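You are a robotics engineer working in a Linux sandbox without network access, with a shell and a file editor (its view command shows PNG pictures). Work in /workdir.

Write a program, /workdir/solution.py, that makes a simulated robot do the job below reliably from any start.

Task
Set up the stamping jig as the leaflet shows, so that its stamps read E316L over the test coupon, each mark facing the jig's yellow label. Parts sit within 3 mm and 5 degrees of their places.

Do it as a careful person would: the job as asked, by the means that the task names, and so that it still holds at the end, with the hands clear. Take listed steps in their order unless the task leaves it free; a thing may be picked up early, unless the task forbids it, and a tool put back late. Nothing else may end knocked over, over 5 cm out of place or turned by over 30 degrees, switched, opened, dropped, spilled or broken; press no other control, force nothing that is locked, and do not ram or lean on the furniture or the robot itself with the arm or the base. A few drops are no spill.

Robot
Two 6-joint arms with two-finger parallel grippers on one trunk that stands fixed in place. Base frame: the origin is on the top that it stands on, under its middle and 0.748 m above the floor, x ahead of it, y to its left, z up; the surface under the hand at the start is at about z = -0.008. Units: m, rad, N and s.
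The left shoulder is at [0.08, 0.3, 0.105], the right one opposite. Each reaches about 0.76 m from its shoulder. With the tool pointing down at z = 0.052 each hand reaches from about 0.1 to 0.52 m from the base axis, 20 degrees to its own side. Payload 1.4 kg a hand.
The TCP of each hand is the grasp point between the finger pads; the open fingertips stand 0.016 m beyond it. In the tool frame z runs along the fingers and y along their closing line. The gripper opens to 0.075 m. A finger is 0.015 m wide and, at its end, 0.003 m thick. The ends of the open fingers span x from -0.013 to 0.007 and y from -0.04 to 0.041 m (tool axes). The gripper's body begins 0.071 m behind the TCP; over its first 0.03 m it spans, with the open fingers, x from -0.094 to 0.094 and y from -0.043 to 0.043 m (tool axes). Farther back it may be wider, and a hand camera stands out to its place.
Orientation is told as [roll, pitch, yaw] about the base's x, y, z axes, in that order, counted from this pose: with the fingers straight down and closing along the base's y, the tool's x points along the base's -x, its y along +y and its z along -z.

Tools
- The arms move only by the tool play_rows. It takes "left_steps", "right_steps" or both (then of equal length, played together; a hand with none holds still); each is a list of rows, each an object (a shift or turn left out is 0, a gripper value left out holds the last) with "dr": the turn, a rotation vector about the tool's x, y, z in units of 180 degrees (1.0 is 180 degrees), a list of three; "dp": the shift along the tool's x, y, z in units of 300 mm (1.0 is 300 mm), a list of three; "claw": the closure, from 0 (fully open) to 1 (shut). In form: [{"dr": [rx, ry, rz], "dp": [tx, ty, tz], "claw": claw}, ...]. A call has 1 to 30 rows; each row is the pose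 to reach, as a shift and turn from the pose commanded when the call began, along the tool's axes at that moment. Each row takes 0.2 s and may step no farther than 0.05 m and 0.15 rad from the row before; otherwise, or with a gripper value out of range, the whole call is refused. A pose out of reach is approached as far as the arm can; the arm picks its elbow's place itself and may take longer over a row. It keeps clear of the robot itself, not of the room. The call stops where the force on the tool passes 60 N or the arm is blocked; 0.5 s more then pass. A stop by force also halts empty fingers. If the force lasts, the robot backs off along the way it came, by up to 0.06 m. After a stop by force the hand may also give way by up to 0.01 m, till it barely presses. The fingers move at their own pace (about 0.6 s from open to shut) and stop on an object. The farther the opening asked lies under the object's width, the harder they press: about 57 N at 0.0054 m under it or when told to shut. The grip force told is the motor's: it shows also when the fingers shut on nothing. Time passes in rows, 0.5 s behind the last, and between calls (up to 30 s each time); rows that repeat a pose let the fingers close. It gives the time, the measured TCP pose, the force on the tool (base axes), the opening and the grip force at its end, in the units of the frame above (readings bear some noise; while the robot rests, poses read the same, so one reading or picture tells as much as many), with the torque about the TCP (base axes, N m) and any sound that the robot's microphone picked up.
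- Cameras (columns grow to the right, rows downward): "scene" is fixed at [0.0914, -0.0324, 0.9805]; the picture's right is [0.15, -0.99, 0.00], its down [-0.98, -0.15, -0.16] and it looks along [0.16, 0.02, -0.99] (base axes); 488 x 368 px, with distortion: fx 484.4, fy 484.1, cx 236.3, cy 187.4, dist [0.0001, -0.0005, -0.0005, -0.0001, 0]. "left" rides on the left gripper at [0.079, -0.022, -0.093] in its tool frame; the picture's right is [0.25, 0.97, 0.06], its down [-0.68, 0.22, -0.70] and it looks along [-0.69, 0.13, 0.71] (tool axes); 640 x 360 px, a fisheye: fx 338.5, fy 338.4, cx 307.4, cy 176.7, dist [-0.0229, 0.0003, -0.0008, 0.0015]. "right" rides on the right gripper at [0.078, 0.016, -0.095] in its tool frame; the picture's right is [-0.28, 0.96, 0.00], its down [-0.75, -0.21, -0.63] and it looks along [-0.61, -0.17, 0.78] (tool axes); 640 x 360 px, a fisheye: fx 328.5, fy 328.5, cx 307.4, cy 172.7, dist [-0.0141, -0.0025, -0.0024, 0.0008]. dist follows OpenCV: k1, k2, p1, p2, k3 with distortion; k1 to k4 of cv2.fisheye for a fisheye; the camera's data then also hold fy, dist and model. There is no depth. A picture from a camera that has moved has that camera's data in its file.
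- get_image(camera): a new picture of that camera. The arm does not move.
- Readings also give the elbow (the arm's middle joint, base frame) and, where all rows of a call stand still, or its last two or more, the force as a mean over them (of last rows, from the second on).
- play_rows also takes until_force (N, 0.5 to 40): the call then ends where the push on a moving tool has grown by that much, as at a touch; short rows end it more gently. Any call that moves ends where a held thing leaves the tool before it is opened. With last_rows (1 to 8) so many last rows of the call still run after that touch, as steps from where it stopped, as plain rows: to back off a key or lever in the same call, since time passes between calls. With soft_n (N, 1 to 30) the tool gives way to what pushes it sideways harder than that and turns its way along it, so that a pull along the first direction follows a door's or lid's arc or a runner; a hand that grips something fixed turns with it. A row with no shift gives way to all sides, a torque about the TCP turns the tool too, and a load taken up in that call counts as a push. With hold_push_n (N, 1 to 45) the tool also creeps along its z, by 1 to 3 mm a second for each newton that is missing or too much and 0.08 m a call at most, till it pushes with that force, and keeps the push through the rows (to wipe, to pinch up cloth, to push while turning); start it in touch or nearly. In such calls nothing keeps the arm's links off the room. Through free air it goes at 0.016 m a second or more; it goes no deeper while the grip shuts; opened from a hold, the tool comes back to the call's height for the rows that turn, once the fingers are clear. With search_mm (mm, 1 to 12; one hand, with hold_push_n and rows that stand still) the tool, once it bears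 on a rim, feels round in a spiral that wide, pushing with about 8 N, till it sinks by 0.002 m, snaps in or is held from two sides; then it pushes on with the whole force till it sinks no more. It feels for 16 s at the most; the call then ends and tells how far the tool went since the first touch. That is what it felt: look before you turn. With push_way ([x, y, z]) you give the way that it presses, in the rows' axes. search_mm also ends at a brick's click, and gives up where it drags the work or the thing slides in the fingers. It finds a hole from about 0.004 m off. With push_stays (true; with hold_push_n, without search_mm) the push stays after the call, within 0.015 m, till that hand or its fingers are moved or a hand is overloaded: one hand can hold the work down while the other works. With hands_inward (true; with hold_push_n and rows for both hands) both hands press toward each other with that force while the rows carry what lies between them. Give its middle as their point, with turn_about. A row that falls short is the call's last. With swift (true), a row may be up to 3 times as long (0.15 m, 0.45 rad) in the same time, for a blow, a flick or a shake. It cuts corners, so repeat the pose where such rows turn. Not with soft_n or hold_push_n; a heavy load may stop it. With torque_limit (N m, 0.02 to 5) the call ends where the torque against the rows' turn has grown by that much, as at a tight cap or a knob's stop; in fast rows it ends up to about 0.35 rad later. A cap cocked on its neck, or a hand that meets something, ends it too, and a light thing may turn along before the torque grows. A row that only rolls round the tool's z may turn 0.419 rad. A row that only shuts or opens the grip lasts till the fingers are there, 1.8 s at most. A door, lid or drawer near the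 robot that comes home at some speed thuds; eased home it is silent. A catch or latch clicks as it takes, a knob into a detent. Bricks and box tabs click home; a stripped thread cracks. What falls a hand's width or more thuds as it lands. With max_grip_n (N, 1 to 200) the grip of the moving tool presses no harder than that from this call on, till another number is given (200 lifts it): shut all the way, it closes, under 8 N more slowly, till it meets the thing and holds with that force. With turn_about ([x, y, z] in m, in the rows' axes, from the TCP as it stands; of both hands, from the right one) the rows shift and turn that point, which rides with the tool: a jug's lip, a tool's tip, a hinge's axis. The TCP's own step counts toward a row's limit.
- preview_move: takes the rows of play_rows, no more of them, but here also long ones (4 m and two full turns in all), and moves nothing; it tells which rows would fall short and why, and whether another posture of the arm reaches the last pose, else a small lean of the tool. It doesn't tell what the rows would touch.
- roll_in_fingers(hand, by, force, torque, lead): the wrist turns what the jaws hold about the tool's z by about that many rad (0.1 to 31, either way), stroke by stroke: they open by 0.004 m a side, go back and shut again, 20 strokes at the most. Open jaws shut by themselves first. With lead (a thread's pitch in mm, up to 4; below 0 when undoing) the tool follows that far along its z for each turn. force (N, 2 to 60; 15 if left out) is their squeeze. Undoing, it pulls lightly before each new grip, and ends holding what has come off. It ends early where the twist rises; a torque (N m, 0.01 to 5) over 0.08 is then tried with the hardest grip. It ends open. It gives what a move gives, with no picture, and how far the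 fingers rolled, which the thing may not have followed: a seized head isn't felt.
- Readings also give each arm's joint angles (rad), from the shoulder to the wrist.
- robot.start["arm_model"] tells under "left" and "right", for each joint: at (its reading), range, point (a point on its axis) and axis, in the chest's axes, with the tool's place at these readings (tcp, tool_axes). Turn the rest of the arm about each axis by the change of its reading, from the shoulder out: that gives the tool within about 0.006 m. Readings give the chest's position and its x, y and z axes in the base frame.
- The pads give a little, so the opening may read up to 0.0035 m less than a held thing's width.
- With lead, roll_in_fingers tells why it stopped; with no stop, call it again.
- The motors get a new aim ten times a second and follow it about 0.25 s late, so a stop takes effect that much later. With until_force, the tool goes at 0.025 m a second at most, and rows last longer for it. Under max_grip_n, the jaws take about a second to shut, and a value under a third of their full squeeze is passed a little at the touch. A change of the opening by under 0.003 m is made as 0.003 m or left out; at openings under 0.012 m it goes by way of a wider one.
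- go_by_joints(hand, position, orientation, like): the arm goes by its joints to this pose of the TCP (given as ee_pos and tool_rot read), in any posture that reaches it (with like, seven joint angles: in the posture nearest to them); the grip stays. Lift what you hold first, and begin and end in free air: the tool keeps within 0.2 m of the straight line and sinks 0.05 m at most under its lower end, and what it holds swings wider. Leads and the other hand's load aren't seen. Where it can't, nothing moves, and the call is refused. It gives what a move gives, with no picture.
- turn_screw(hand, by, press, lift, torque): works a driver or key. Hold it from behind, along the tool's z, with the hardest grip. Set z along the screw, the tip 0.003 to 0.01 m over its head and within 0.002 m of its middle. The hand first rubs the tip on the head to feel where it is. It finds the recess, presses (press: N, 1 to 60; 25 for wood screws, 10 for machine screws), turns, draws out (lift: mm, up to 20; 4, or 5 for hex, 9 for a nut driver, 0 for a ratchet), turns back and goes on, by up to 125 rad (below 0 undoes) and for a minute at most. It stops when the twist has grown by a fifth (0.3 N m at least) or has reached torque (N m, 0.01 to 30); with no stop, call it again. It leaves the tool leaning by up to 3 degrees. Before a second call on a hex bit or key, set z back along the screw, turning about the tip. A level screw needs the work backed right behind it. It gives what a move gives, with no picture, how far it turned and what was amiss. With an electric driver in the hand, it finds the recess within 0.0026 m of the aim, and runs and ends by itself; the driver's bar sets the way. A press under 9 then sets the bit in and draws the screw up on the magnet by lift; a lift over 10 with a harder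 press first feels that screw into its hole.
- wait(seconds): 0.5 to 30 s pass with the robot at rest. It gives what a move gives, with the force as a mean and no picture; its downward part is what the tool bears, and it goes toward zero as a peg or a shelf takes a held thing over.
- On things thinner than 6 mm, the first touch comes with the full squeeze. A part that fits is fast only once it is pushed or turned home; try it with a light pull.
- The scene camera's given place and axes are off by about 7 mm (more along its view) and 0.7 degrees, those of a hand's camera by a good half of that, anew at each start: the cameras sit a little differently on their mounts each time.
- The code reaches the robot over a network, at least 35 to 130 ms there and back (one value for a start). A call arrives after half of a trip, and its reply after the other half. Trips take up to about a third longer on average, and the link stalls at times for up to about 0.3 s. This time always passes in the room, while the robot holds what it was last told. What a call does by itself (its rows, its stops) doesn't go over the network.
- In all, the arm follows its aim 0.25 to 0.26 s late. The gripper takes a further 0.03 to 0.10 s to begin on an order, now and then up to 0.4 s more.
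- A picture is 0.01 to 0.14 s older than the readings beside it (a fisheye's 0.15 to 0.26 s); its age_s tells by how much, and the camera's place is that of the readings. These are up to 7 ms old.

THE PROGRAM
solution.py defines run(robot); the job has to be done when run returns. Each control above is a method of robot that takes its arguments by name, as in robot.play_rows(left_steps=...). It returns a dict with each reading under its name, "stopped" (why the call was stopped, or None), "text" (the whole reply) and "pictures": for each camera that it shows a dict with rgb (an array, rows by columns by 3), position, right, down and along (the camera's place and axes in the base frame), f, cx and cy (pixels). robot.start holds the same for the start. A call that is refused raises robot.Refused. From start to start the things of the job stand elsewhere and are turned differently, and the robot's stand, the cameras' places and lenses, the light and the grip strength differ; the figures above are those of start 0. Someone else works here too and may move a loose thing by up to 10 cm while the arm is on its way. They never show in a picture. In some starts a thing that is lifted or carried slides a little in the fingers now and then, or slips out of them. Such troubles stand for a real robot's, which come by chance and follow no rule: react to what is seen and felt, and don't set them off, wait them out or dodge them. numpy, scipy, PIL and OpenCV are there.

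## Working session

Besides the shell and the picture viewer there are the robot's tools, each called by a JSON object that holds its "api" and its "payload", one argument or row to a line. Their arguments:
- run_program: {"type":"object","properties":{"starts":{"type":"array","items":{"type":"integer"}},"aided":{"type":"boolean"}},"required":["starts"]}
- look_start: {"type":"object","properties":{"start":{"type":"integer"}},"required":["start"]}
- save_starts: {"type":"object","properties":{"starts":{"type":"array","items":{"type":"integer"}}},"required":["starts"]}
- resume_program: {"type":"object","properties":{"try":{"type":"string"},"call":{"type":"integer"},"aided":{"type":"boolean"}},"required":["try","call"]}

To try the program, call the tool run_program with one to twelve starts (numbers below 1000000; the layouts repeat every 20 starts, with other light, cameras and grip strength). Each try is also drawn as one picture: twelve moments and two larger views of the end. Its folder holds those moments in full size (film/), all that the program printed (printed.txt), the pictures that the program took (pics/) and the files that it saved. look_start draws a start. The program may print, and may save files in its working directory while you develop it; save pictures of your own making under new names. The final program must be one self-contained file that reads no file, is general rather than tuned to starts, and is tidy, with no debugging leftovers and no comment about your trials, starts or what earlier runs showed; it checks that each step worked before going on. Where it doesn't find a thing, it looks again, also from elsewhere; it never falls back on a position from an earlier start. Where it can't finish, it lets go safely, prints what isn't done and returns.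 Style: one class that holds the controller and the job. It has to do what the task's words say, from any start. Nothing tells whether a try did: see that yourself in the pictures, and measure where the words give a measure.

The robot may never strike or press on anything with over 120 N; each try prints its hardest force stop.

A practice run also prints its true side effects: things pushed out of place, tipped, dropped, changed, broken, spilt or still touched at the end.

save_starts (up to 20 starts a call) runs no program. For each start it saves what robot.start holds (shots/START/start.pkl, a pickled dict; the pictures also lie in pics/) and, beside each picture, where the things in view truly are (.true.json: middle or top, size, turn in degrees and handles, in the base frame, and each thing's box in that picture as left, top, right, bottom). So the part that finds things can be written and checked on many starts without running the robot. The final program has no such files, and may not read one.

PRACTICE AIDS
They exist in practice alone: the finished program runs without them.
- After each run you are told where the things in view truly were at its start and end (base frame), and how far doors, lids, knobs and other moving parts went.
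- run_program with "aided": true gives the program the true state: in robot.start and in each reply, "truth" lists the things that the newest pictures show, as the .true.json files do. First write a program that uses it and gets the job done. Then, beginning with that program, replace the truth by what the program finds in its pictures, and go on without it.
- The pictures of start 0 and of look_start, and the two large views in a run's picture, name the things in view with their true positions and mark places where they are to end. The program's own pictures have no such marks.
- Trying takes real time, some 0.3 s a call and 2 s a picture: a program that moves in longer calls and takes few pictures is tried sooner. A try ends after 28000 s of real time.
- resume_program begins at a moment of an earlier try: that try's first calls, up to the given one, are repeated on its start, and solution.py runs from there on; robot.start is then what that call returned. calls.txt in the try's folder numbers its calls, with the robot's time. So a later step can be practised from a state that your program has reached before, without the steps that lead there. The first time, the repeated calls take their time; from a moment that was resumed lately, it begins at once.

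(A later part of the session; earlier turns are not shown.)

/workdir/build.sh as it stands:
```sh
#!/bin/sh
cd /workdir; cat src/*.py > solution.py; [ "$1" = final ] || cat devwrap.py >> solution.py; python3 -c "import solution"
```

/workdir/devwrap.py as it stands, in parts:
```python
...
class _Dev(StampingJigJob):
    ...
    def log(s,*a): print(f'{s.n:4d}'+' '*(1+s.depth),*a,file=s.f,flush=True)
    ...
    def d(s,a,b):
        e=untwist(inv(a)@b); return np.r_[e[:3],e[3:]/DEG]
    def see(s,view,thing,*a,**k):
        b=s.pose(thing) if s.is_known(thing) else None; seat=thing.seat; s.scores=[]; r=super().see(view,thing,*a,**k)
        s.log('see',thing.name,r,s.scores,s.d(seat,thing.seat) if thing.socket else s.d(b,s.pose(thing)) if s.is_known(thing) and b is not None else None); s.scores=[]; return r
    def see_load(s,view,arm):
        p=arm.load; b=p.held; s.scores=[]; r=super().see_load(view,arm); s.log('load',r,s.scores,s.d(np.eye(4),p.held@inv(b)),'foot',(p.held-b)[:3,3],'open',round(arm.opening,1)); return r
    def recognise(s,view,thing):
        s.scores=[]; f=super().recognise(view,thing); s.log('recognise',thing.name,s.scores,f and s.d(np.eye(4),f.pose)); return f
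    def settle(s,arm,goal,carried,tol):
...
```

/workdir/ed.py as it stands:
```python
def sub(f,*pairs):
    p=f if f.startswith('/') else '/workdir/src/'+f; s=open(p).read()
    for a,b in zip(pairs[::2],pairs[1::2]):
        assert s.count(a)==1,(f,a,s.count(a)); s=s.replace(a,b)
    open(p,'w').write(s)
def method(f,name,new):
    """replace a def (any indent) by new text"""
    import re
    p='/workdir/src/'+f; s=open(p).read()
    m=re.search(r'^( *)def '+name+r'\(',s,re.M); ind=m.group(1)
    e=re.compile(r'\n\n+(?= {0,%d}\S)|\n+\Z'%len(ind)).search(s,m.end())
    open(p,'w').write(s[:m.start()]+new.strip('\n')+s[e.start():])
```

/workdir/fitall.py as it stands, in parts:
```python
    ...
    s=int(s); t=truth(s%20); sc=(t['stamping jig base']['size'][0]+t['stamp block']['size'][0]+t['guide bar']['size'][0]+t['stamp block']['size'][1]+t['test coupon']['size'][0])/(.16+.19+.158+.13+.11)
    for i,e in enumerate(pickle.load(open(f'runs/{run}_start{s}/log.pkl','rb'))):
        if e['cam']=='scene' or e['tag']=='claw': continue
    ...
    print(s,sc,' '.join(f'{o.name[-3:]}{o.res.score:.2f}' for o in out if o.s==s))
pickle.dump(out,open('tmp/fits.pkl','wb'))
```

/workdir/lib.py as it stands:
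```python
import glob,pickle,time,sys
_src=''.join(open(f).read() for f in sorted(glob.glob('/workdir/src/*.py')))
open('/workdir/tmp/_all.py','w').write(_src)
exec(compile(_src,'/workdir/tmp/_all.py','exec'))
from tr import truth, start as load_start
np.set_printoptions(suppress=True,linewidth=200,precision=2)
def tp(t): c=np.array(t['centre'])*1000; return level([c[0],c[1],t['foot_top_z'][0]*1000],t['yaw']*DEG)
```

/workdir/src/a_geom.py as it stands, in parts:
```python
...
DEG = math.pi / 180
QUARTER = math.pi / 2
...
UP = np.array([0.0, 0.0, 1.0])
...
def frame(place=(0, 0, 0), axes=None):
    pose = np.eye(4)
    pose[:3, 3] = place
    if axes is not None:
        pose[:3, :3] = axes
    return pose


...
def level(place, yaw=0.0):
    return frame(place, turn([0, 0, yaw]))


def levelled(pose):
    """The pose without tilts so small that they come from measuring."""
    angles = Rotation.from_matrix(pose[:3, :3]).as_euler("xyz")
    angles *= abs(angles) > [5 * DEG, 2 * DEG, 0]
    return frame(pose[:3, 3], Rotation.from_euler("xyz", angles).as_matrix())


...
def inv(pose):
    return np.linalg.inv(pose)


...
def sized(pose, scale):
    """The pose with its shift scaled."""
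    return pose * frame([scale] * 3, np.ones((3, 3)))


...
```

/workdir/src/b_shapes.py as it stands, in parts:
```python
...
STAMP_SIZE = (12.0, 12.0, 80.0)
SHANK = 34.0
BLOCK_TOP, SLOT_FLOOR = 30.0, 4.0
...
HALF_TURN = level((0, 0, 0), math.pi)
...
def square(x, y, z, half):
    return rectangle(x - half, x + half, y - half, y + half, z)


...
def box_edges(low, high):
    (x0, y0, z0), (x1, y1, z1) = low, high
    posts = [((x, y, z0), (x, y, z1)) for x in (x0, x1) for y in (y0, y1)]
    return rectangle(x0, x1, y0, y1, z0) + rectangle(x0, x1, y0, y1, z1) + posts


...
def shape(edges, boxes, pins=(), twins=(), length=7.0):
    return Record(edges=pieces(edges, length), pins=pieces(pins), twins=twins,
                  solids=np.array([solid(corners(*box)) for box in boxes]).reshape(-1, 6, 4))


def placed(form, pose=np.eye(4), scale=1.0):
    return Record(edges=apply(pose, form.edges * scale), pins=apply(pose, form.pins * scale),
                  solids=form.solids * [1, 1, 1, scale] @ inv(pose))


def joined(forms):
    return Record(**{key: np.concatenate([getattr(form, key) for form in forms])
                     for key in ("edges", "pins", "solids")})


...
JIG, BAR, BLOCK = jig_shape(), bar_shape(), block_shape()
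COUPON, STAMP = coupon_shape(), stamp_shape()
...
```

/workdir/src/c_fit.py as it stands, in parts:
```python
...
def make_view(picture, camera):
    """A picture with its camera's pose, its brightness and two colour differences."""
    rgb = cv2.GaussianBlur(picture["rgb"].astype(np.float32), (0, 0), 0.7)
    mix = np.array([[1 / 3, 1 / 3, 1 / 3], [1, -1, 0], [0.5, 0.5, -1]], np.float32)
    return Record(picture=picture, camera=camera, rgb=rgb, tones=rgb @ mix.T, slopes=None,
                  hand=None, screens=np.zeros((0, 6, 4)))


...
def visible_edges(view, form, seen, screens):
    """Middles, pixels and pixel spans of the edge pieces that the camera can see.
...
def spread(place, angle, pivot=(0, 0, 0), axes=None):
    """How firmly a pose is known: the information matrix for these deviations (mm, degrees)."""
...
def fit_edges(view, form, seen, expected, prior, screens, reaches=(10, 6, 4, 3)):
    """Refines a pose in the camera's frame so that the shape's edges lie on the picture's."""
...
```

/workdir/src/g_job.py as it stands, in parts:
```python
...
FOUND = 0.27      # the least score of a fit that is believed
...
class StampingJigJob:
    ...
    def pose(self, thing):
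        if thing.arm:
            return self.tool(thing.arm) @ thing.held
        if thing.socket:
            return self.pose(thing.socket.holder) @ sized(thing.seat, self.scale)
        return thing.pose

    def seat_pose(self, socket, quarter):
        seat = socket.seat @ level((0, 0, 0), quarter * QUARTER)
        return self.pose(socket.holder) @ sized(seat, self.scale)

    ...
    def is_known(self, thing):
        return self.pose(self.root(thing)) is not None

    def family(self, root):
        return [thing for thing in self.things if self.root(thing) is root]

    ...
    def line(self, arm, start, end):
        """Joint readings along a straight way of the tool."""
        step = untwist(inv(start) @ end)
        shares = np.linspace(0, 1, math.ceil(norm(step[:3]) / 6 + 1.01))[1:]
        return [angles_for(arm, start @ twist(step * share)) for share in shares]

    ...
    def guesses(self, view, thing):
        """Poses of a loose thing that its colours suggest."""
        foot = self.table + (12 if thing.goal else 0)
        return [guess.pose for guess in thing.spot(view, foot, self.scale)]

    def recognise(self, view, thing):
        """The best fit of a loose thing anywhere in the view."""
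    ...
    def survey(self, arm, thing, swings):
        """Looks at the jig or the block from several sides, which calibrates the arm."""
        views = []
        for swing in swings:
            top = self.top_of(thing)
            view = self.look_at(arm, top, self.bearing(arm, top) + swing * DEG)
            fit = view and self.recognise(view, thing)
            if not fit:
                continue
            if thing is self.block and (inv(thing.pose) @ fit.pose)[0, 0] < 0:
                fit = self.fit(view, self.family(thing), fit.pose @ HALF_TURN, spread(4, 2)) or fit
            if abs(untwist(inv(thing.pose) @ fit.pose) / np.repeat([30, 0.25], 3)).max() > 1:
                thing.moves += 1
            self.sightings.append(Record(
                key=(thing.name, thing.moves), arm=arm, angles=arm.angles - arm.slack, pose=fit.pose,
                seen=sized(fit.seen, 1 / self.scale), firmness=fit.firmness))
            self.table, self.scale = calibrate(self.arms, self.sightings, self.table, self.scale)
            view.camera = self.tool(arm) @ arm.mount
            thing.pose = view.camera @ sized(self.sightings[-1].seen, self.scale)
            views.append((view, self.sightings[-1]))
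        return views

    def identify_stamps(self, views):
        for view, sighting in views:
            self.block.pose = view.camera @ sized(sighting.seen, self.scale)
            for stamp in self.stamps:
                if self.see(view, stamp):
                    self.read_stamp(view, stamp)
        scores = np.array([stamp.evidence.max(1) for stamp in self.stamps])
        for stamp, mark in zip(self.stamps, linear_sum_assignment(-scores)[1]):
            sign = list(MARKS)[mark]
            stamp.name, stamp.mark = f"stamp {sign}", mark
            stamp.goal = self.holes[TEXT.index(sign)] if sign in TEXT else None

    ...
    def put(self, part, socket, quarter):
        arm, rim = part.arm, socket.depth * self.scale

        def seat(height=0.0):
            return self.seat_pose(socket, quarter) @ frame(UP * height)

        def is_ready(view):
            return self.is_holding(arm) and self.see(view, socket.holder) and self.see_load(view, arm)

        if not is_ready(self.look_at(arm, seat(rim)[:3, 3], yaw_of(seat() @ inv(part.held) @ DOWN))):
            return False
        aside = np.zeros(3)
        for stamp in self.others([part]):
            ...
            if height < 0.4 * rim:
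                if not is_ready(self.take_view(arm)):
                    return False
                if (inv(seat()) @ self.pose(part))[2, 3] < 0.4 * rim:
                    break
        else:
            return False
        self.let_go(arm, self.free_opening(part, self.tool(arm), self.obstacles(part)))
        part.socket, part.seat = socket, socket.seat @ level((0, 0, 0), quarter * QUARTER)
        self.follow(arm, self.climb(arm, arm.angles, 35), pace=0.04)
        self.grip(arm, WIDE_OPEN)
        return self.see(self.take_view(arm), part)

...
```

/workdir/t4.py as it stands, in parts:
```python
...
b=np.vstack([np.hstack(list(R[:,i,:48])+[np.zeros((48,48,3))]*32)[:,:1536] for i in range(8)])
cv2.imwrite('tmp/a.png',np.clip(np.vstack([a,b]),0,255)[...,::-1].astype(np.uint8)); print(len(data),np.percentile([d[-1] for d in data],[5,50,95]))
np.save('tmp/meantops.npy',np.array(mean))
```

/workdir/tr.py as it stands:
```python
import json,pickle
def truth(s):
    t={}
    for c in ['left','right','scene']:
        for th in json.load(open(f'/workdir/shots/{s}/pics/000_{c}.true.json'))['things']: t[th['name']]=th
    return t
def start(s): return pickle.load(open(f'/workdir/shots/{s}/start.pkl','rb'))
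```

```bash
cd /workdir; cut -c1-190 runs/009_start0/log.txt | sed 's/  */ /g' | head -170
```

```text
 6 LOCATE jig
 10 recognise jig [0.48, 0.18, 0.16, 0.21, 0.38] [238.2 2.4 -22.4 -0.9 3.1 -7.3]
 12 recognise jig [0.46, 0.15, 0.46, 0.19, 0.24, 0.37] [239.1 5.7 -24. -0.8 3.3 -7.3]
 14 recognise jig [0.5, 0.5, 0.21, 0.25, 0.25, 0.41] [230.6 -0.8 -22.4 -1.5 3.4 -7.3]
 16 recognise jig [0.49, 0.49, 0.28, 0.21, 0.21, 0.39] [251.8 13.9 -4.6 0. -0.5 -7.3]
 18 recognise jig [0.46, 0.14, 0.46, 0.35, 0.17, 0.36] [248.8 15.5 -3.9 0. 0.1 -6.7]
 20 recognise jig [0.42, 0.42, 0.05, 0.21, 0.33, 0.35] [249.3 12.8 -4.8 -0.4 0.2 -7. ]
 20 calib -6.8 0.962 [-0. -0.1 -1. 0.4 3.3 -0.2]
 25 recognise jig [0.36, 0.12, 0.36, 0.22, 0.24, 0.31] [236.4 18.8 -10.7 1.4 1.9 -2.5]
 27 recognise jig [0.34, 0.35, 0.3, 0.12, 0.18, 0.3] [249.7 7.4 -9.1 -0.4 0.4 -7.7]
 29 recognise jig [0.41, 0.41, 0.14, 0.21, 0.13, 0.34] [253.7 9.2 -10.6 -0.3 -0.5 -6.6]
 29 calib -10.5 0.967 [-0.7 0.5 -0.9 0.7 2.4 2.9]
 29 LOCATE stamp block
 34 recognise stamp block [0.28, 0.37, 0.23, 0.17, 0.26, 0.28, 0.17, 0.23] [ 316.9 -161.2 -11.3 -0.5 0. 81. ]
 36 recognise stamp block [0.35, 0.35, 0.3, 0.29, 0.18, 0.29, 0.25, 0.18, 0.19] [ 316.8 -161.2 -11.3 -0.9 0.2 81. ]
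 38 recognise stamp block [0.35, 0.35, 0.26, 0.29, 0.26, 0.26, 0.3, 0.16, 0.18] [ 317.6 -160.1 -11.9 -0.1 -0.3 80.8]
 40 recognise stamp block [0.37, 0.37, 0.26, 0.22, 0.2, 0.25, 0.26, 0.19, 0.22] [ 319.3 -160.7 -11.3 -0.4 0.3 80.8]
 42 recognise stamp block [0.32, 0.32, 0.3, 0.29, 0.11, 0.29, 0.24, 0.16, 0.18] [ 319.9 -161. -11.5 -0.7 0.4 81.2]
 42 calib -10.6 0.969 [-0.8 1.2 -2.1 1.1 2.1 2.3]
 42 see stamp block True [0.35] [ 0. 0. 0.1 0. -0. 0. ]
 42 see stamp from slot 0 False [0.25] [0. 0. 0. 0. 0. 0.]
 42 see stamp block True [0.35] [-0. -0. -0. -0. 0. -0.]
 42 see stamp from slot 1 True [0.3] [-0.2 -0.1 -0. -0.3 0.3 -1.1]
 42 see stamp block True [0.35] [ 0. 0. 0. 0. -0. 0.]
 42 see stamp from slot 2 True [0.33] [-0.4 -0.3 -0. -0.1 0.1 -0.8]
 42 see stamp block True [0.36] [-0. -0. -0. -0. 0. 0.]
 42 see stamp from slot 3 True [0.39] [-0.2 -0.7 0.2 0.4 -0.1 1.1]
 42 see stamp block True [0.36] [ 0. 0. 0. -0. -0. 0.]
 42 see stamp from slot 4 False [0.18] [0. 0. 0. 0. 0. 0.]
 42 see stamp block True [0.36] [-0. -0. -0. 0. 0. 0.]
 42 see stamp from slot 5 True [0.38] [-0.1 -0.3 -0.1 -0.2 0.2 2.3]
 42 see stamp block True [0.37] [ 0. 0. 0.1 -0. -0. -0. ]
 42 see stamp from slot 6 True [0.36] [-0.4 -0.4 0. -0.2 0.2 0.2]
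 42 see stamp block True [0.38] [ 0. -0. 0. -0.1 0. 0. ]
 42 see stamp from slot 7 True [0.29] [-0.6 -0.4 0.1 0. 0.3 1.1]
 42 recognise stamp block [0.35, 0.35, 0.26, 0.22, 0.19, 0.25, 0.26, 0.19, 0.21] [ 320.2 -159.8 -11.1 -0.4 0.1 81.2]
 42 see stamp block True [0.35, 0.35, 0.26, 0.22, 0.19, 0.25, 0.26, 0.19, 0.21] [ 0.1 0.1 0.3 -0.2 -0. 0.1]
 42 see stamp from slot 0 True [0.38] [-0.6 -0.2 -0.1 -0. 0.2 -2.8]
 42 see stamp block True [0.36] [ 0.1 0.1 0.1 0.1 -0.1 0. ]
 42 see stamp from slot 1 True [0.29] [ 0.3 -0. -0.1 -0. -0.6 1.9]
 42 see stamp block True [0.37] [ 0. -0. -0. -0. 0. 0.]
 42 see stamp from slot 2 True [0.35] [ 0.3 -0.1 -0.1 -0. -0.2 4. ]
 42 see stamp block True [0.38] [ 0. 0. -0. 0. 0. -0.]
 42 see stamp from slot 3 True [0.33] [ 0.2 0.3 -0.4 -0.5 -0.2 1.7]
 42 see stamp block True [0.39] [-0. -0. -0. 0. 0. -0.]
 42 see stamp from slot 4 True [0.34] [-0.2 -0.2 0.2 -0. 0.2 -1.1]
 42 see stamp block True [0.4] [ 0. -0. 0. -0.1 -0. 0. ]
 42 see stamp from slot 5 True [0.34] [ 0.2 -0.5 0. 0. -0.2 0.8]
 42 see stamp block True [0.4] [-0. -0. -0. -0.1 0. -0. ]
 42 see stamp from slot 6 True [0.35] [ 0.4 -0.3 -0. -0.1 -0.2 1.1]
 42 see stamp block True [0.4] [ 0. -0. 0. -0. -0. -0.]
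 42 see stamp from slot 7 True [0.38] [ 0.7 -0.2 0.2 0.2 0.3 -0. ]
 42 recognise stamp block [0.31, 0.31, 0.26, 0.27, 0.24, 0.26, 0.24, 0.16, 0.18] [ 319.3 -160.1 -10.4 -0.8 0.1 81.3]
 42 see stamp block True [0.31, 0.31, 0.26, 0.27, 0.24, 0.26, 0.24, 0.16, 0.18] [-0.2 0.1 0.4 -0.2 -0. 0.1]
 42 see stamp from slot 0 True [0.39] [ 0.6 0.3 0.2 0.2 -0.1 -0.3]
 42 recognise stamp block [0.32, 0.32, 0.26, 0.27, 0.25, 0.26, 0.25, 0.16, 0.18] [ 319.4 -160.1 -10.4 -0.7 0.1 81.3]
 42 see stamp block True [0.32, 0.32, 0.26, 0.27, 0.25, 0.26, 0.25, 0.16, 0.18] [-0. -0. 0.1 0. -0. -0. ]
 42 see stamp from slot 1 True [0.28] [ 0.3 -0.3 0.1 -0. -0.2 -1.3]
 42 recognise stamp block [0.32, 0.32, 0.27, 0.26, 0.24, 0.27, 0.24, 0.16, 0.18] [ 319.3 -160. -10.5 -0.7 0.1 81.3]
 42 see stamp block True [0.32, 0.32, 0.27, 0.26, 0.24, 0.27, 0.24, 0.16, 0.18] [ 0.1 0. -0.1 -0. 0. 0. ]
 42 see stamp from slot 2 True [0.29] [ 0.7 -0.3 0.1 -0. 0.3 -6.1]
 42 recognise stamp block [0.34, 0.34, 0.27, 0.3, 0.25, 0.27, 0.25, 0.16, 0.18] [ 319.4 -160. -10.4 -0.8 0.1 81.3]
 42 see stamp block True [0.34, 0.34, 0.27, 0.3, 0.25, 0.27, 0.25, 0.16, 0.18] [-0. -0.1 0.1 -0. -0. -0. ]
 42 see stamp from slot 3 True [0.32] [-0. -0.9 -0.1 -0.8 -0.1 -4.9]
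 42 see stamp block True [0.36] [ 0. -0. 0. 0. -0.1 -0.1]
 42 see stamp from slot 4 True [0.29] [ 0.2 -0. 0.2 0. -0.1 0.9]
 42 see stamp block True [0.36] [-0. -0. 0. -0. -0. -0.]
 42 see stamp from slot 5 True [0.36] [ 0.2 0.5 -0. 0.4 0. -1.6]
 42 see stamp block True [0.36] [ 0. -0. -0.1 0. -0. 0. ]
 42 see stamp from slot 6 True [0.34] [ 0.3 0.2 -0. 0.3 -0. 3.7]
 42 see stamp block True [0.37] [-0. 0. -0. 0. 0. 0.]
 42 see stamp from slot 7 False [0.25] [-0. -0. 0. -0. -0. -0.]
 42 LOCATE test coupon
 47 recognise test coupon [0.52, 0.34, 0.11, 0.08] [224.3 266.3 6.9 4.6 -7.3 99.6]
 49 recognise test coupon [0.54, 0.52, 0.31, 0.23, 0.15] [224.5 265.9 6.9 4.4 -7.3 99.3]
 49 plan test coupon ('left', 1.2, 'pocket', 2, 'tilt', 0, 'k', 2) 0.2
 49 PICK test coupon
 51 see test coupon True [0.45] [ 0.9 1.1 0.1 1.8 -0. 0.3]
 55 see test coupon True [0.43] [-1.9 0.3 0.4 0.2 0.5 0.3]
 56 settle True 1 [ 2.1 0.7 -4.8 -0.2 0.4 0.4] -> [-1. 0.5 -0.5 -0.1 -0.2 -0.2] droop [-2. 0. -2. -1. -1. 2.]
 58 see test coupon True [0.4] [-1.4 1. 1. 0.4 0.2 -0.5]
 59 settle True 1 [ 1.6 1.2 -0.4 -0.5 0. -0.6] -> [ 1. 0.7 0. -0.2 -0.1 -0.5] droop [ 0. 1. -2. -1. -0. 3.]
 62 load True [0.37, 0.39] [ 0.1 0.4 0.3 -0.1 0.3 -0.1] foot [0.2 0.5 0.3] open 28.4
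 62 plan test coupon ('left', 0.6, 'pocket', 2, 'tilt', 0, 'k', 2) 0.0
 62 PUT test coupon pocket
 65 see jig True [0.39] [-1.3 3. 2.8 0. 0.4 0.4]
 65 load True [0.38, 0.39] [ 0. -0.3 -0.2 0. 0.3 0.2] foot [ 0.1 -0.3 -0.2] open 28.4
 67 see jig True [0.48] [-0.8 -0.3 -2.6 0.1 0.1 0.1]
 67 load True [0.38, 0.38] [ 0.1 0.1 -0.4 0.2 0. -0.2] foot [ 0.1 0. -0.4] open 28.4
 71 settle True 3 [ 0.2 -0.6 0.6 -0. 0. 0. ] -> [-0.2 0.4 0.6 0.2 0.1 0. ] droop [-0. -5. -8. 7. -2. 2.]
 72 see jig True [0.44] [-0.6 0.5 0.3 0. -0.1 -0.1]
 72 load True [0.43, 0.44] [ 0.1 0.1 -0.2 -0. -0.2 -0.1] foot [-0. 0.1 -0.2] open 28.4
 83 settle True 11 [-0.9 0.8 0.5 0.2 0.2 0.2] -> [-0.4 -0. 0.5 0.1 0.1 -0. ] droop [-0. -5. -8. 7. -5. 2.]
 84 see jig True [0.44] [ 0.3 -0.1 0. -0. -0. 0.1]
 84 load True [0.44, 0.44] [ 0. 0. 0. -0. -0.1 -0. ] foot [0. 0. 0.] open 28.4
 85 LOWER test coupon 13.7 [-0.4 -0.1 0.5 0. 0.2 -0. ] -> [ -0.6 0.1 -12.6 -0.1 0. -0. ] F [0.9, 0.3, -0.7]
 86 see jig True [0.41] [-0. -0. -0.2 0.1 -0. -0. ]
 86 load True [0.47, 0.49] [ 0.1 -0. -0.1 0. 0.1 -0.1] foot [ 0.1 -0. -0.1] open 28.4
 90 see jig True [0.42] [-0.1 0.6 -1. -0.3 0.1 -0.1]
 90 see test coupon True [0.44] [ 0. -0.2 -0. -0.1 0.2 0.1]
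 90 LOCATE guide bar
 95 recognise guide bar [0.52, 0.52, 0.37, 0.13, 0.37, 0.36] [314.2 261.1 6.7 -0.3 -2.6 95.9]
 97 recognise guide bar [0.57, 0.57, 0.56, 0.57, 0.4, 0.4, 0.42] [313.9 261.4 6.2 -0.1 -2.4 95.8]
 97 plan guide bar ('left', 1.3, 'pins', 2, 'tilt', 0, 'k', 2) 0.2
 97 PICK guide bar
 99 see guide bar True [0.42] [-0.6 0.4 0.8 1.4 0.7 0. ]
 103 see guide bar True [0.44] [-1.3 -0. 1.3 0.1 0.1 -0.1]
 103 settle True 0 [ 0.9 1. -3.9 -0.2 -0. -0. ] -> [ 0.9 1. -3.9 -0.2 -0. -0. ] droop [ 1. 1. -2. -1. -1. 0.]
 105 see guide bar True [0.44] [-0.4 1.3 0.3 0.3 0.1 -0.1]
 106 settle True 1 [ 1. 1.3 -1.7 -0.3 0.1 -0.2] -> [-0.7 0.5 -0.1 0.1 -0.4 -0.4] droop [ 0. 2. -1. -2. -1. -0.]
 109 load True [0.41, 0.42] [-0.5 0. -0.5 -0.1 0. 0.2] foot [-0.5 0.1 -0.5] open 28.7
 109 plan guide bar ('left', 0.7, 'pins', 2, 'tilt', 0, 'k', -2) 0.0
 109 PUT guide bar pins
 112 see jig True [0.41] [ 2.5 -0.1 0.9 0.1 -0.1 -0.2]
 112 load True [0.45, 0.46] [ 0.1 -0.1 -0.2 -0.2 0.2 0. ] foot [ 0.1 0. -0.2] open 28.7
 114 see jig True [0.44] [-3.3 -0.3 2. 0.3 0.2 0.2]
 114 load True [0.44, 0.45] [ 0. 0. 0. -0.3 -0. 0. ] foot [0. 0.1 0. ] open 28.7
 123 settle True 8 [-3.1 -0.1 -1. -0.5 0.4 -0.2] -> [ 0.3 -0.4 -1.1 -0.3 -0.4 -0. ] droop [ -0. -21. -15. 16. -13. 1.]
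 124 see jig True [0.45] [ 0.1 0.7 -1.5 -0.3 -0.1 0.1]
 124 load True [0.47, 0.47] [ 0.1 -0. -0.1 -0.3 0.1 -0.1] foot [ 0.1 0.1 -0.1] open 28.7
 125 LOWER guide bar 30.2 [ 0.4 -0.5 -1. -0.5 -0.4 0. ] -> [ -0.1 -0.8 -29.7 -0.5 -0.2 0. ] F [0.0, 0.0, -5.0]
 126 see jig True [0.4] [ 0.9 -0.2 -0.4 0.3 0.1 0.1]
 126 load True [0.44, 0.44] [ 0.1 -0.1 -0.2 0.1 0. -0.1] foot [ 0.1 -0.1 -0.2] open 28.7
 130 recognise jig [0.32, 0.11, 0.15, 0.32, 0.1, 0.25] [250.5 13.9 -11. 0. -0.1 -5.9]
 130 see jig True [0.32, 0.11, 0.15, 0.32, 0.1, 0.25] [-0.1 0.2 -0.9 -0.2 -0.3 -0.1]
 130 see guide bar True [0.32] [ 0.2 0. 0.4 -0.3 -0.1 0.1]
 130 plan stamp E ('right', 2.1, 'hole 0', 0, 'tilt', -10, 'k', -1) 0.1
 130 PICK stamp E
 135 recognise stamp block [0.32, 0.32, 0.26, 0.29, 0.11, 0.2, 0.28, 0.17, 0.25] [ 318.8 -161.6 -13.2 -0.5 -0.2 81.6]
 135 see stamp block True [0.32, 0.32, 0.26, 0.29, 0.11, 0.2, 0.28, 0.17, 0.25] [-1.7 0.4 -2.8 -0. -0.2 0.4]
 135 see stamp E True [0.38] [-1. -0.3 0. 0.2 -0.2 1.8]
 138 recognise stamp block [0.34, 0.34, 0.12, 0.16, 0.13, 0.2, 0.28, 0.16, 0.33] [ 317.3 -161.8 -12.4 -0.6 0.5 81.3]
 138 see stamp block True [0.34, 0.34, 0.12, 0.16, 0.13, 0.2, 0.28, 0.16, 0.33] [-0.4 1.4 0.7 0.4 0.5 -0.2]
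 138 see stamp E True [0.36] [ 0. -0.6 0.1 0.1 -0. 0.6]
 138 settle True 0 [ 0.3 1.4 -2.6 -0.5 -0.2 0.4] -> [ 0.3 1.4 -2.6 -0.5 -0.2 0.4] droop [ 0. 0. -6. 3. -0. -2.]
 140 recognise stamp block [0.34, 0.34, 0.12, 0.1, 0.18, 0.16, 0.27, 0.18, 0.31] [ 317.1 -161.6 -12.6 -0.6 0.3 81.5]
 140 see stamp block True [0.34, 0.34, 0.12, 0.1, 0.18, 0.16, 0.27, 0.18, 0.31] [ 0.2 0.2 -0.1 -0.1 -0.1 0.1]
 140 see stamp E True [0.39] [ 0. 0.3 -0.3 -0.5 0.1 -0.5]
 143 settle True 3 [-3.1 0.8 -3.9 -0.4 0.1 -0.5] -> [-0.4 -0.1 -0.3 -0.2 0.5 0.1] droop [ 0. 3. -3. 2. -1. -0.]
 146 load True [0.22, 0.28] [-0.4 -0.2 -3.4 -0.3 0.9 -0. ] foot [ 0.8 0.2 -3.6] open 10.8
 146 plan stamp E ('right', 1.2, 'hole 0', 0, 'tilt', -10, 'k', -1) 0.0
 146 PUT stamp E hole 0
 149 recognise jig [0.35, 0.16, 0.08, 0.14, 0.14, 0.34] [254.7 12.2 -7. 1.2 -0.3 -6.2]
 149 see jig True [0.35, 0.16, 0.08, 0.14, 0.14, 0.34] [ 4.4 -1.2 3.9 1.2 -0.1 -0.3]
 149 see guide bar True [0.38] [-0. -0.2 -0.1 -0.1 0. 0.1]
 149 load True [0.24, 0.29] [ 0.1 0.1 -2.5 0. 0.2 -0.1] foot [ 0.3 0. -2.5] open 10.8
 152 see jig True [0.37] [-0.7 -2.8 -3.5 -1.4 0.5 0.2]
 152 see guide bar True [0.43] [ 0. -0.2 -0.1 -0.4 -0.1 -0. ]
 152 load True [0.32, 0.33] [-0.1 0. 0.1 0.1 0.3 0. ] foot [ 0.3 -0.1 0. ] open 10.8
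 155 settle True 2 [ 0.8 -0.7 2.6 -0.1 0.2 0.3] -> [0.4 0.2 1. 0.1 0.3 0.7] droop [ 0. -5. 0. -3. 2. 1.]
 156 see jig True [0.38] [-0.3 0.2 -0.3 0.2 -0.4 -0.2]
 156 see guide bar True [0.42] [ 0.2 -0.3 -0.4 -0.2 -0. 0.1]
 156 load True [0.32, 0.37] [-0.7 -0. -0.3 -0.1 1.1 0.2] foot [ 0.6 0.1 -0.6] open 10.8
 176 settle False 20 [-0.4 1. 1.9 1.7 -0.2 0.6] -> [ 0.3 1.4 -1. 0.2 0.7 -0. ] droop [ -0. -6. -2. -11. -0. 0.]
 177 see jig True [0.38] [ 0.3 -0.1 0.2 -0.4 0.2 0.3]
 177 see guide bar True [0.45] [-0.1 0. 0.1 -0.2 -0. -0. ]
 177 load True [0.32, 0.33] [-0. -0. 0. 0. 0.3 0.2] foot [ 0.3 -0. -0.1] open 10.8
 197 settle False 20 [ 0.8 2. -1.2 0.2 0.9 -0.4] -> [-1.2 -2.3 1.6 -0.6 1.3 -0.7] droop [ 0. 1. -1. -4. -1. 1.]
 198 see jig True [0.36] [ 0.1 -0.3 -0.4 -0.4 -0.1 0. ]
 198 see guide bar True [0.44] [ 0. -0.1 -0. -0.3 -0. -0. ]
 198 load True [0.35, 0.37] [-0.2 -0. 0.2 0.1 -0.3 0.1] foot [-0.5 -0.1 0.2] open 10.8
 218 settle False 20 [-1.4 -2.6 1.9 -1.1 1.3 -0.8] -> [-0.7 -1.4 1.3 -0.2 0.8 0.2] droop [ 0. 11. 1. 6. 0. -0.]
 219 recognise jig [0.34, 0.17, 0.13, 0.28, 0.3, 0.31] [253.1 8.5 -11.9 -1.1 -0.2 -6.2]
 219 see jig True [0.34, 0.17, 0.13, 0.28, 0.3, 0.31] [-0.7 -0.8 -0.5 -0. 0. -0.1]
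 219 see guide bar True [0.43] [ 0. -0.2 -0.1 -0.1 0. -0. ]
 219 load True [0.34, 0.37] [ 0. -0.1 -0. -0. -0.1 0.1] foot [-0.1 0. 0. ] open 10.8
 220 LOWER stamp E 23.4 [-0.7 -1.4 1.3 -0.2 0.7 0.2] -> [-1. -1.9 0.9 -1.9 1.7 0.2] F [0.2, -0.9, 12.1]
 241 settle False 20 [-0.7 -2.2 2.1 -0.6 0.6 0.2] -> [-1.2 -2.2 1.5 0.1 0.3 0.7] droop [ 0. 19. 6. 17. -1. -0.]
 242 see jig True [0.36] [ 0.2 0.8 -0.6 0. -0.2 0. ]
 242 see guide bar True [0.46] [ 0. -0.1 -0. -0.1 0. 0. ]
```

```bash
cd /workdir && cat > ov.py <<'EOF'
"""ov.py run cols zoom id[:name[:raw]] ... : overlays of logged fits, cropped around the named thing"""
from lib import *
run,cols,zoom=sys.argv[1],int(sys.argv[2]),float(sys.argv[3])
run=glob.glob(f'runs/{run}')[0]; F=pickle.load(open(run+'/fits.pkl','rb'))
def form(n): return {'jig':JIG,'stamp block':BLOCK,'test coupon':COUPON,'guide bar':BAR}.get(n,STAMP)
ims=[]; W=1560//cols; H=min(int(360*zoom),440)
for a in sys.argv[4:]:
    i,name,raw=(a.split(':')+['',''])[:3]; f=glob.glob(f'{run}/pics/{int(i):03d}_*.png')[0]; im=cv2.imread(f)
    import json; pic=json.load(open(f[:-4]+'.json')); im=cv2.resize(im,None,fx=zoom,fy=zoom,interpolation=cv2.INTER_CUBIC); c=np.array(im.shape[1::-1])/2
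    best={}
    for e in F:
        if e[0]==f.split('/')[-1][:-4] and (e[1] not in best or e[5]>best[e[1]][5]): best[e[1]]=e
    for n,e in best.items():
        if name and name not in n: continue
        sh=joined([placed(form(m),P,e[3]) for m,P in e[2]]); v=Record(picture=pic,rgb=np.zeros((360,640)))
        m,px,sp=visible_edges(v,sh,e[4],e[7])[:3]
        if name and len(px): c=(px.min(0)+px.max(0))/2*zoom
        for p,s in zip(px,sp):
            if not raw: cv2.line(im,*[tuple(int(x) for x in ((p+k*s+.5)*zoom-.5)*16) for k in(-.2,.2)],(0,255,0) if 'stamp ' not in n or 'block' in n else (255,255,0),1,cv2.LINE_AA,4)
    im=cv2.getRectSubPix(im,(W,H),tuple(map(float,c.round())))[::-1,::-1].copy(); cv2.putText(im,a,(3,14),0,.5,(0,0,255)); ims.append(im)
while len(ims)%cols: ims.append(ims[0]*0)
cv2.imwrite('tmp/a.png',np.vstack([np.hstack(ims[i:i+cols]) for i in range(0,len(ims),cols)]))
EOF
python3 ov.py 009* 4 2.6 "140:stamp E:r" "146:stamp E:r" "152:stamp E:r" "177:stamp E:r" "140:stamp E" "146:stamp E" "152:stamp E" "177:stamp E"
```

```text
Traceback (most recent call last):
  File "/workdir/ov.py", line 8, in <module>
    i,name,raw=(a.split(':')+['',''])[:3]; f=glob.glob(f'{run}/pics/{int(i):03d}_*.png')[0]; im=cv2.imread(f)
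                                             ~~~~~~~~~~~~~~~~~~~~~~~~~~~~~~~~~~~~~~~~~~~^^^
IndexError: list index out of range
```

View /workdir/tmp/a.png

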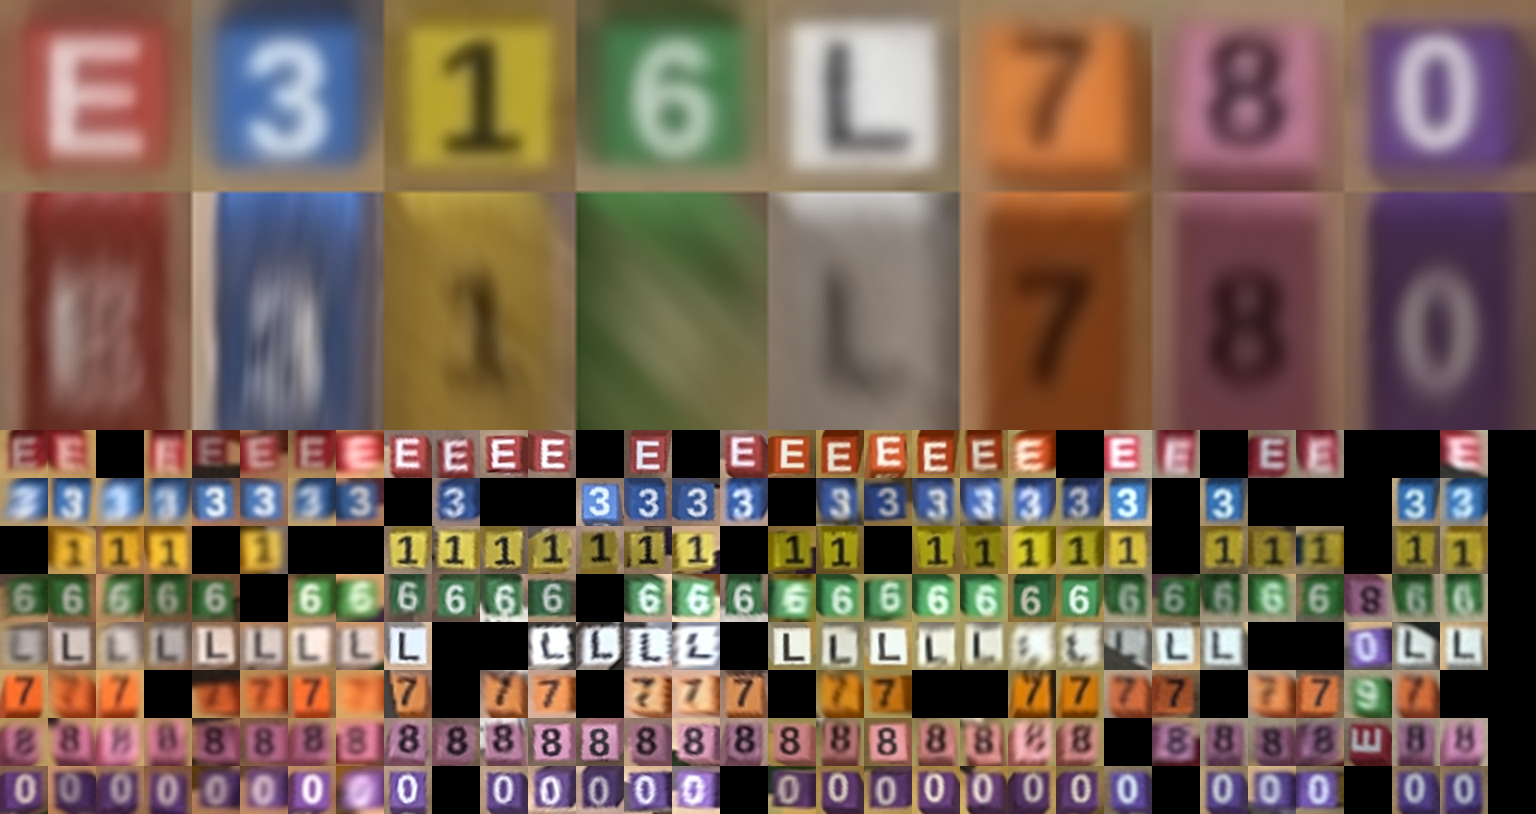

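```bash
cd /workdir && ls runs/009_start0/pics/*.png | sed 's#.*/##; s/.png//' | tr '\n' ' '; ls runs/009_start0; sed -n '136,147p' runs/009_start0/calls.txt | tr '\n' ';'; df -h /workdir | tail -1
```

```text
000_left 000_right 000_scene 009_scene 013_left 016_left 019_left 021_left 024_left 027_left 036_right 038_right 041_right 045_scene 048_right 051_right 054_right 057_right 060_right 064_scene 066_left 069_left 071_left 076_left 079_left 084_left 088_left 090_left 095_left 108_left 111_left 115_left 119_scene 121_left 123_left 126_left 130_left 132_left 137_left 140_left 143_left 153_left 155_left 160_left 166_right 169_right 171_right 178_right 181_right 185_right 189_right 211_right 233_right 254_right 278_right 300_right 322_right 344_right 367_right 389_right 411_right 432_right 456_right 466_right 477_right 498_right 517_right 523_right 525_right 529_right 532_right 536_right 539_right 546_right 549_right 551_right 553_right 555_right 558_right calls.txt
film
film.png
fits.pkl
log.txt
pics
printed.txt
solution.py
136 356.3 s play_rows;137 360.5 s play_rows;138 360.5 s get_image;139 365.5 s play_rows;140 365.5 s get_image;141 368.7 s play_rows;142 369.7 s play_rows;143 370.6 s play_rows;144 371.8 s play_rows;145 375.0 s play_rows;146 375.0 s get_image;147 381.8 s play_rows;/dev/vda        252G  1.9G   80G   3% /
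```

```bash
cd /workdir && cat >> lib.py <<'EOF'
import json
def pic_files(run):
    n=[int(l.split()[0]) for l in open(run+'/calls.txt') if 'get_image' in l]
    f=sorted([x for x in glob.glob(run+'/pics/*.png') if '/000_' not in x],key=lambda x:int(x.split('/')[-1].split('_')[0]))
    return dict(zip(n[::-1],f[::-1]))
def load_pic(f):
    p=json.load(open(f[:-4]+'.json')); p['rgb']=cv2.imread(f)[...,::-1].copy(); return p
def form(n): return {'jig':JIG,'stamp block':BLOCK,'test coupon':COUPON,'guide bar':BAR}.get(n,STAMP)
EOF
python3 - <<'EOF'
from ed import *
sub('/workdir/ov.py',"f=glob.glob(f'{run}/pics/{int(i):03d}_*.png')[0]","f=pic_files(run)[int(i)]","e[0]==f.split('/')[-1][:-4]","int(e[0].split('_')[0])==int(i)")
EOF
rm tmp/a.png; python3 ov.py 009* 4 2.6 "140:stamp E:r" "146:stamp E:r" "152:stamp E:r" "177:stamp E:r" "140:stamp E" "146:stamp E" "152:stamp E" "177:stamp E"
```

```text
(no output)
```

View /workdir/tmp/a.png

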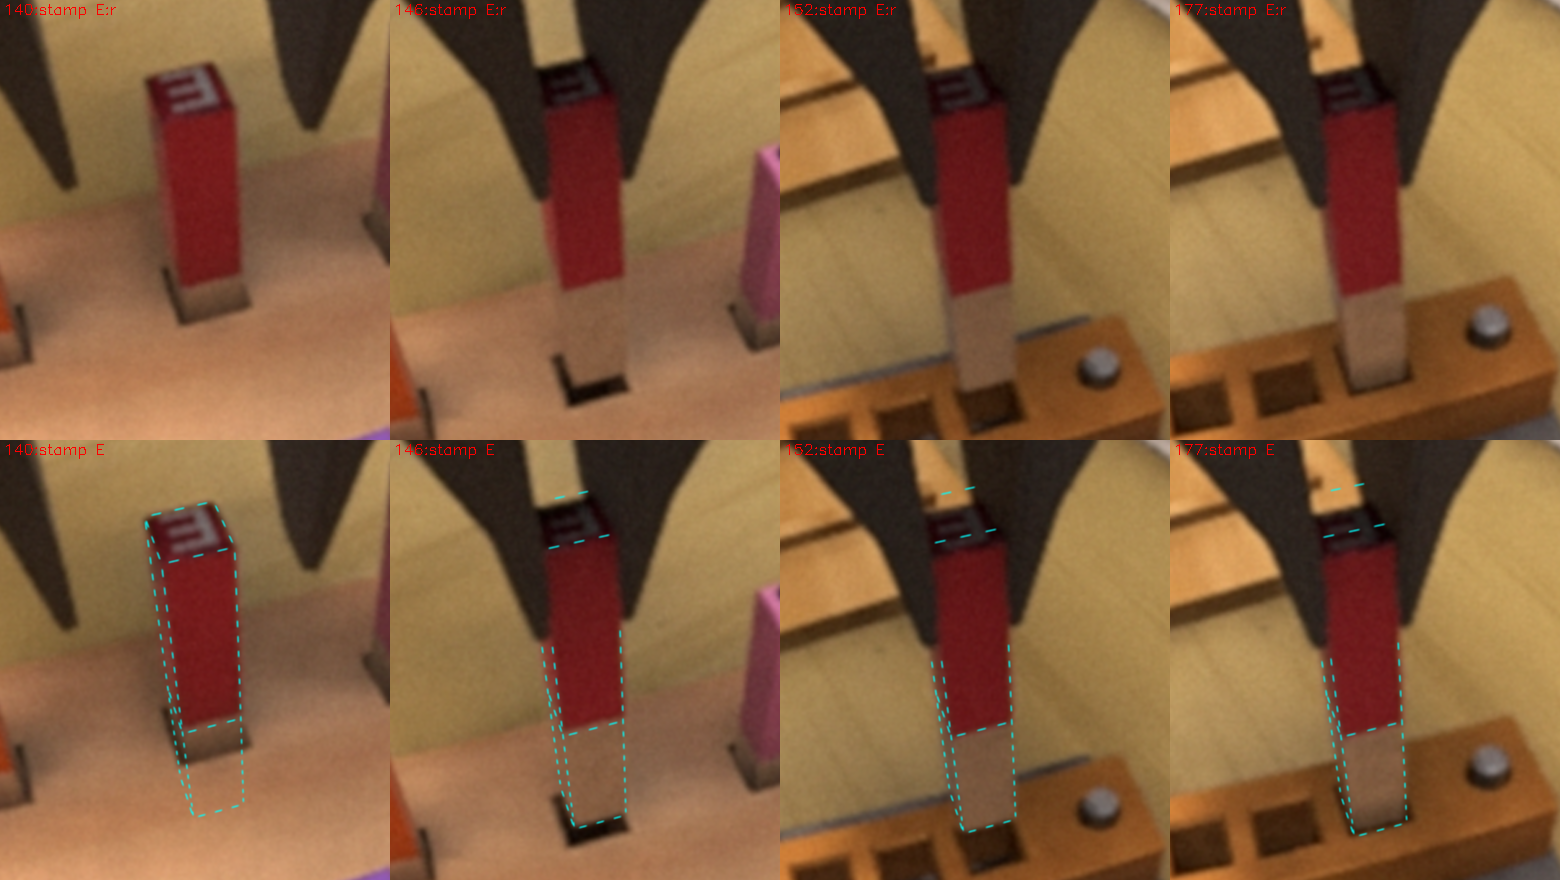

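```bash
cd /workdir && cat > t6.py <<'EOF'
from lib import *
D=pickle.load(open('tmp/tops.pkl','rb'))[::2]
V={}
for sh in (37,38,39,40,41,42):
    box=(-5.87,-5.87,0.0),(5.87,5.87,79.7); f=shape(box_edges(*box)+square(0,0,sh,5.87),[box],length=4.0); S=[]
    for s,n,pic,seen,scale,others,score in D:
        v=V.setdefault(id(pic),None) or make_view(pic,np.eye(4)); V[id(pic)]=v
        r=fit_edges(v,placed(f,scale=scale),seen,seen,spread((1.5,1.5,.3),(.2,.2,5)),others,(3,3))
        S.append(r.score if r else 0)
    print(sh,np.mean(S).round(4))
EOF
python3 t6.py; python3 - <<'EOF'
from ed import *
sub('b_shapes.py','SHANK = 34.0','SHANK = 40.0')
method('g_job.py','see','''
    def see_loose(self, view, thing):
        variants = [np.r_[0, 0, z, 0, 0, yaw * DEG] for z in (-4, 0, 4) for yaw in (-2, 0, 2)]
        fit = self.fit(view, self.family(thing), levelled(thing.pose),
                       spread((5, 5, 3), (0.5, 0.5, 2)), reach=20, variants=variants)
        if thing.goal or not fit or fit.score < FOUND + 0.05:
            elsewhere = self.recognise(view, thing)
            if elsewhere and (not fit or elsewhere.score > fit.score + 0.05):
                fit = elsewhere
        if fit:
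            thing.pose = fit.pose
        return bool(fit)

    def see_seated(self, view, part):
        prior = spread((1.0, 1.0, 0.7), (1, 1, 4) if part.form is STAMP else 0.4)
        fit = self.fit(view, [part], self.pose(part), prior, reach=8)
        if fit:
            part.seat = sized(inv(self.pose(part.socket.holder)) @ fit.pose, 1 / self.scale)
        return bool(fit)

    def see(self, view, thing):
        """Measures a thing, and first what it sits in, near where it is expected."""
        if thing.socket:
            return self.see(view, thing.socket.holder) and self.see_seated(view, thing)
        return view is not None and self.see_loose(view, thing)
''')
sub('g_job.py','''                if self.see(view, stamp):
                    self.read_stamp''','''                if self.see_seated(view, stamp):
                    self.read_stamp''',
'''        arm, rim = part.arm, socket.depth * self.scale
''','''        arm, rim = part.arm, socket.depth * self.scale
        part.held = part.held @ level((0, 0, 0), -quarter * QUARTER)
        part.evidence = np.roll(part.evidence, quarter, 1)
''','self.seat_pose(socket, quarter) @ frame(UP * height)','self.seat_pose(socket) @ frame(UP * height)',
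'def seat_pose(self, socket, quarter):','def seat_pose(self, socket, quarter=0):',
'socket, socket.seat @ level((0, 0, 0), quarter * QUARTER)\n','socket, socket.seat\n',
'''            if thing is self.block and (inv(thing.pose) @ fit.pose)[0, 0] < 0:
                fit = self.fit(view, self.family(thing), fit.pose @ HALF_TURN, spread(4, 2)) or fit
''','',
'''        return [guess.pose for guess in thing.spot(view, foot, self.scale)]
''','''        poses = [guess.pose for guess in thing.spot(view, foot, self.scale)]
        if thing is self.jig or thing.pose is None:
            return poses
        return [pose if pose[:, 0] @ thing.pose[:, 0] > 0 else pose @ HALF_TURN for pose in poses]
''')
sub('/workdir/devwrap.py','''    def see(s,view,thing,*a,**k):
        b=s.pose(thing) if s.is_known(thing) else None; seat=thing.seat; s.scores=[]; r=super().see(view,thing,*a,**k)
        s.log('see',thing.name,r,s.scores,s.d(seat,thing.seat) if thing.socket else s.d(b,s.pose(thing)) if s.is_known(thing) and b is not None else None); s.scores=[]; return r
''','''    def see_loose(s,view,thing,*a,**k):
        b=thing.pose; s.scores=[]; s.quiet=True; r=super().see_loose(view,thing,*a,**k); s.quiet=False
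        s.log('see' if r else '!!see',thing.name,s.scores[0],s.scores[1:] and max(x or 0 for x in s.scores[1:]) or '',s.d(b,thing.pose) if r else ''); return r
    def see_seated(s,view,thing,*a,**k):
        s.scores=[]; r=super().see_seated(view,thing,*a,**k)
        if 'from' not in thing.name: s.log('seat' if r else '!!seat',thing.name,*s.scores,thing.socket and s.d(thing.socket.seat,thing.seat))
        return r
''','''        s.scores=[]; f=super().recognise(view,thing); s.log(''','''        if getattr(s,'quiet',0): return super().recognise(view,thing)
        s.scores=[]; f=super().recognise(view,thing); s.log(''',"s.log('load',r,","s.log('load' if r else '!!load',")
EOF
./build.sh
```

```text
37 0.4188
38 0.4039
39 0.4005
40 0.3986
41 0.3987
42 0.3985
```

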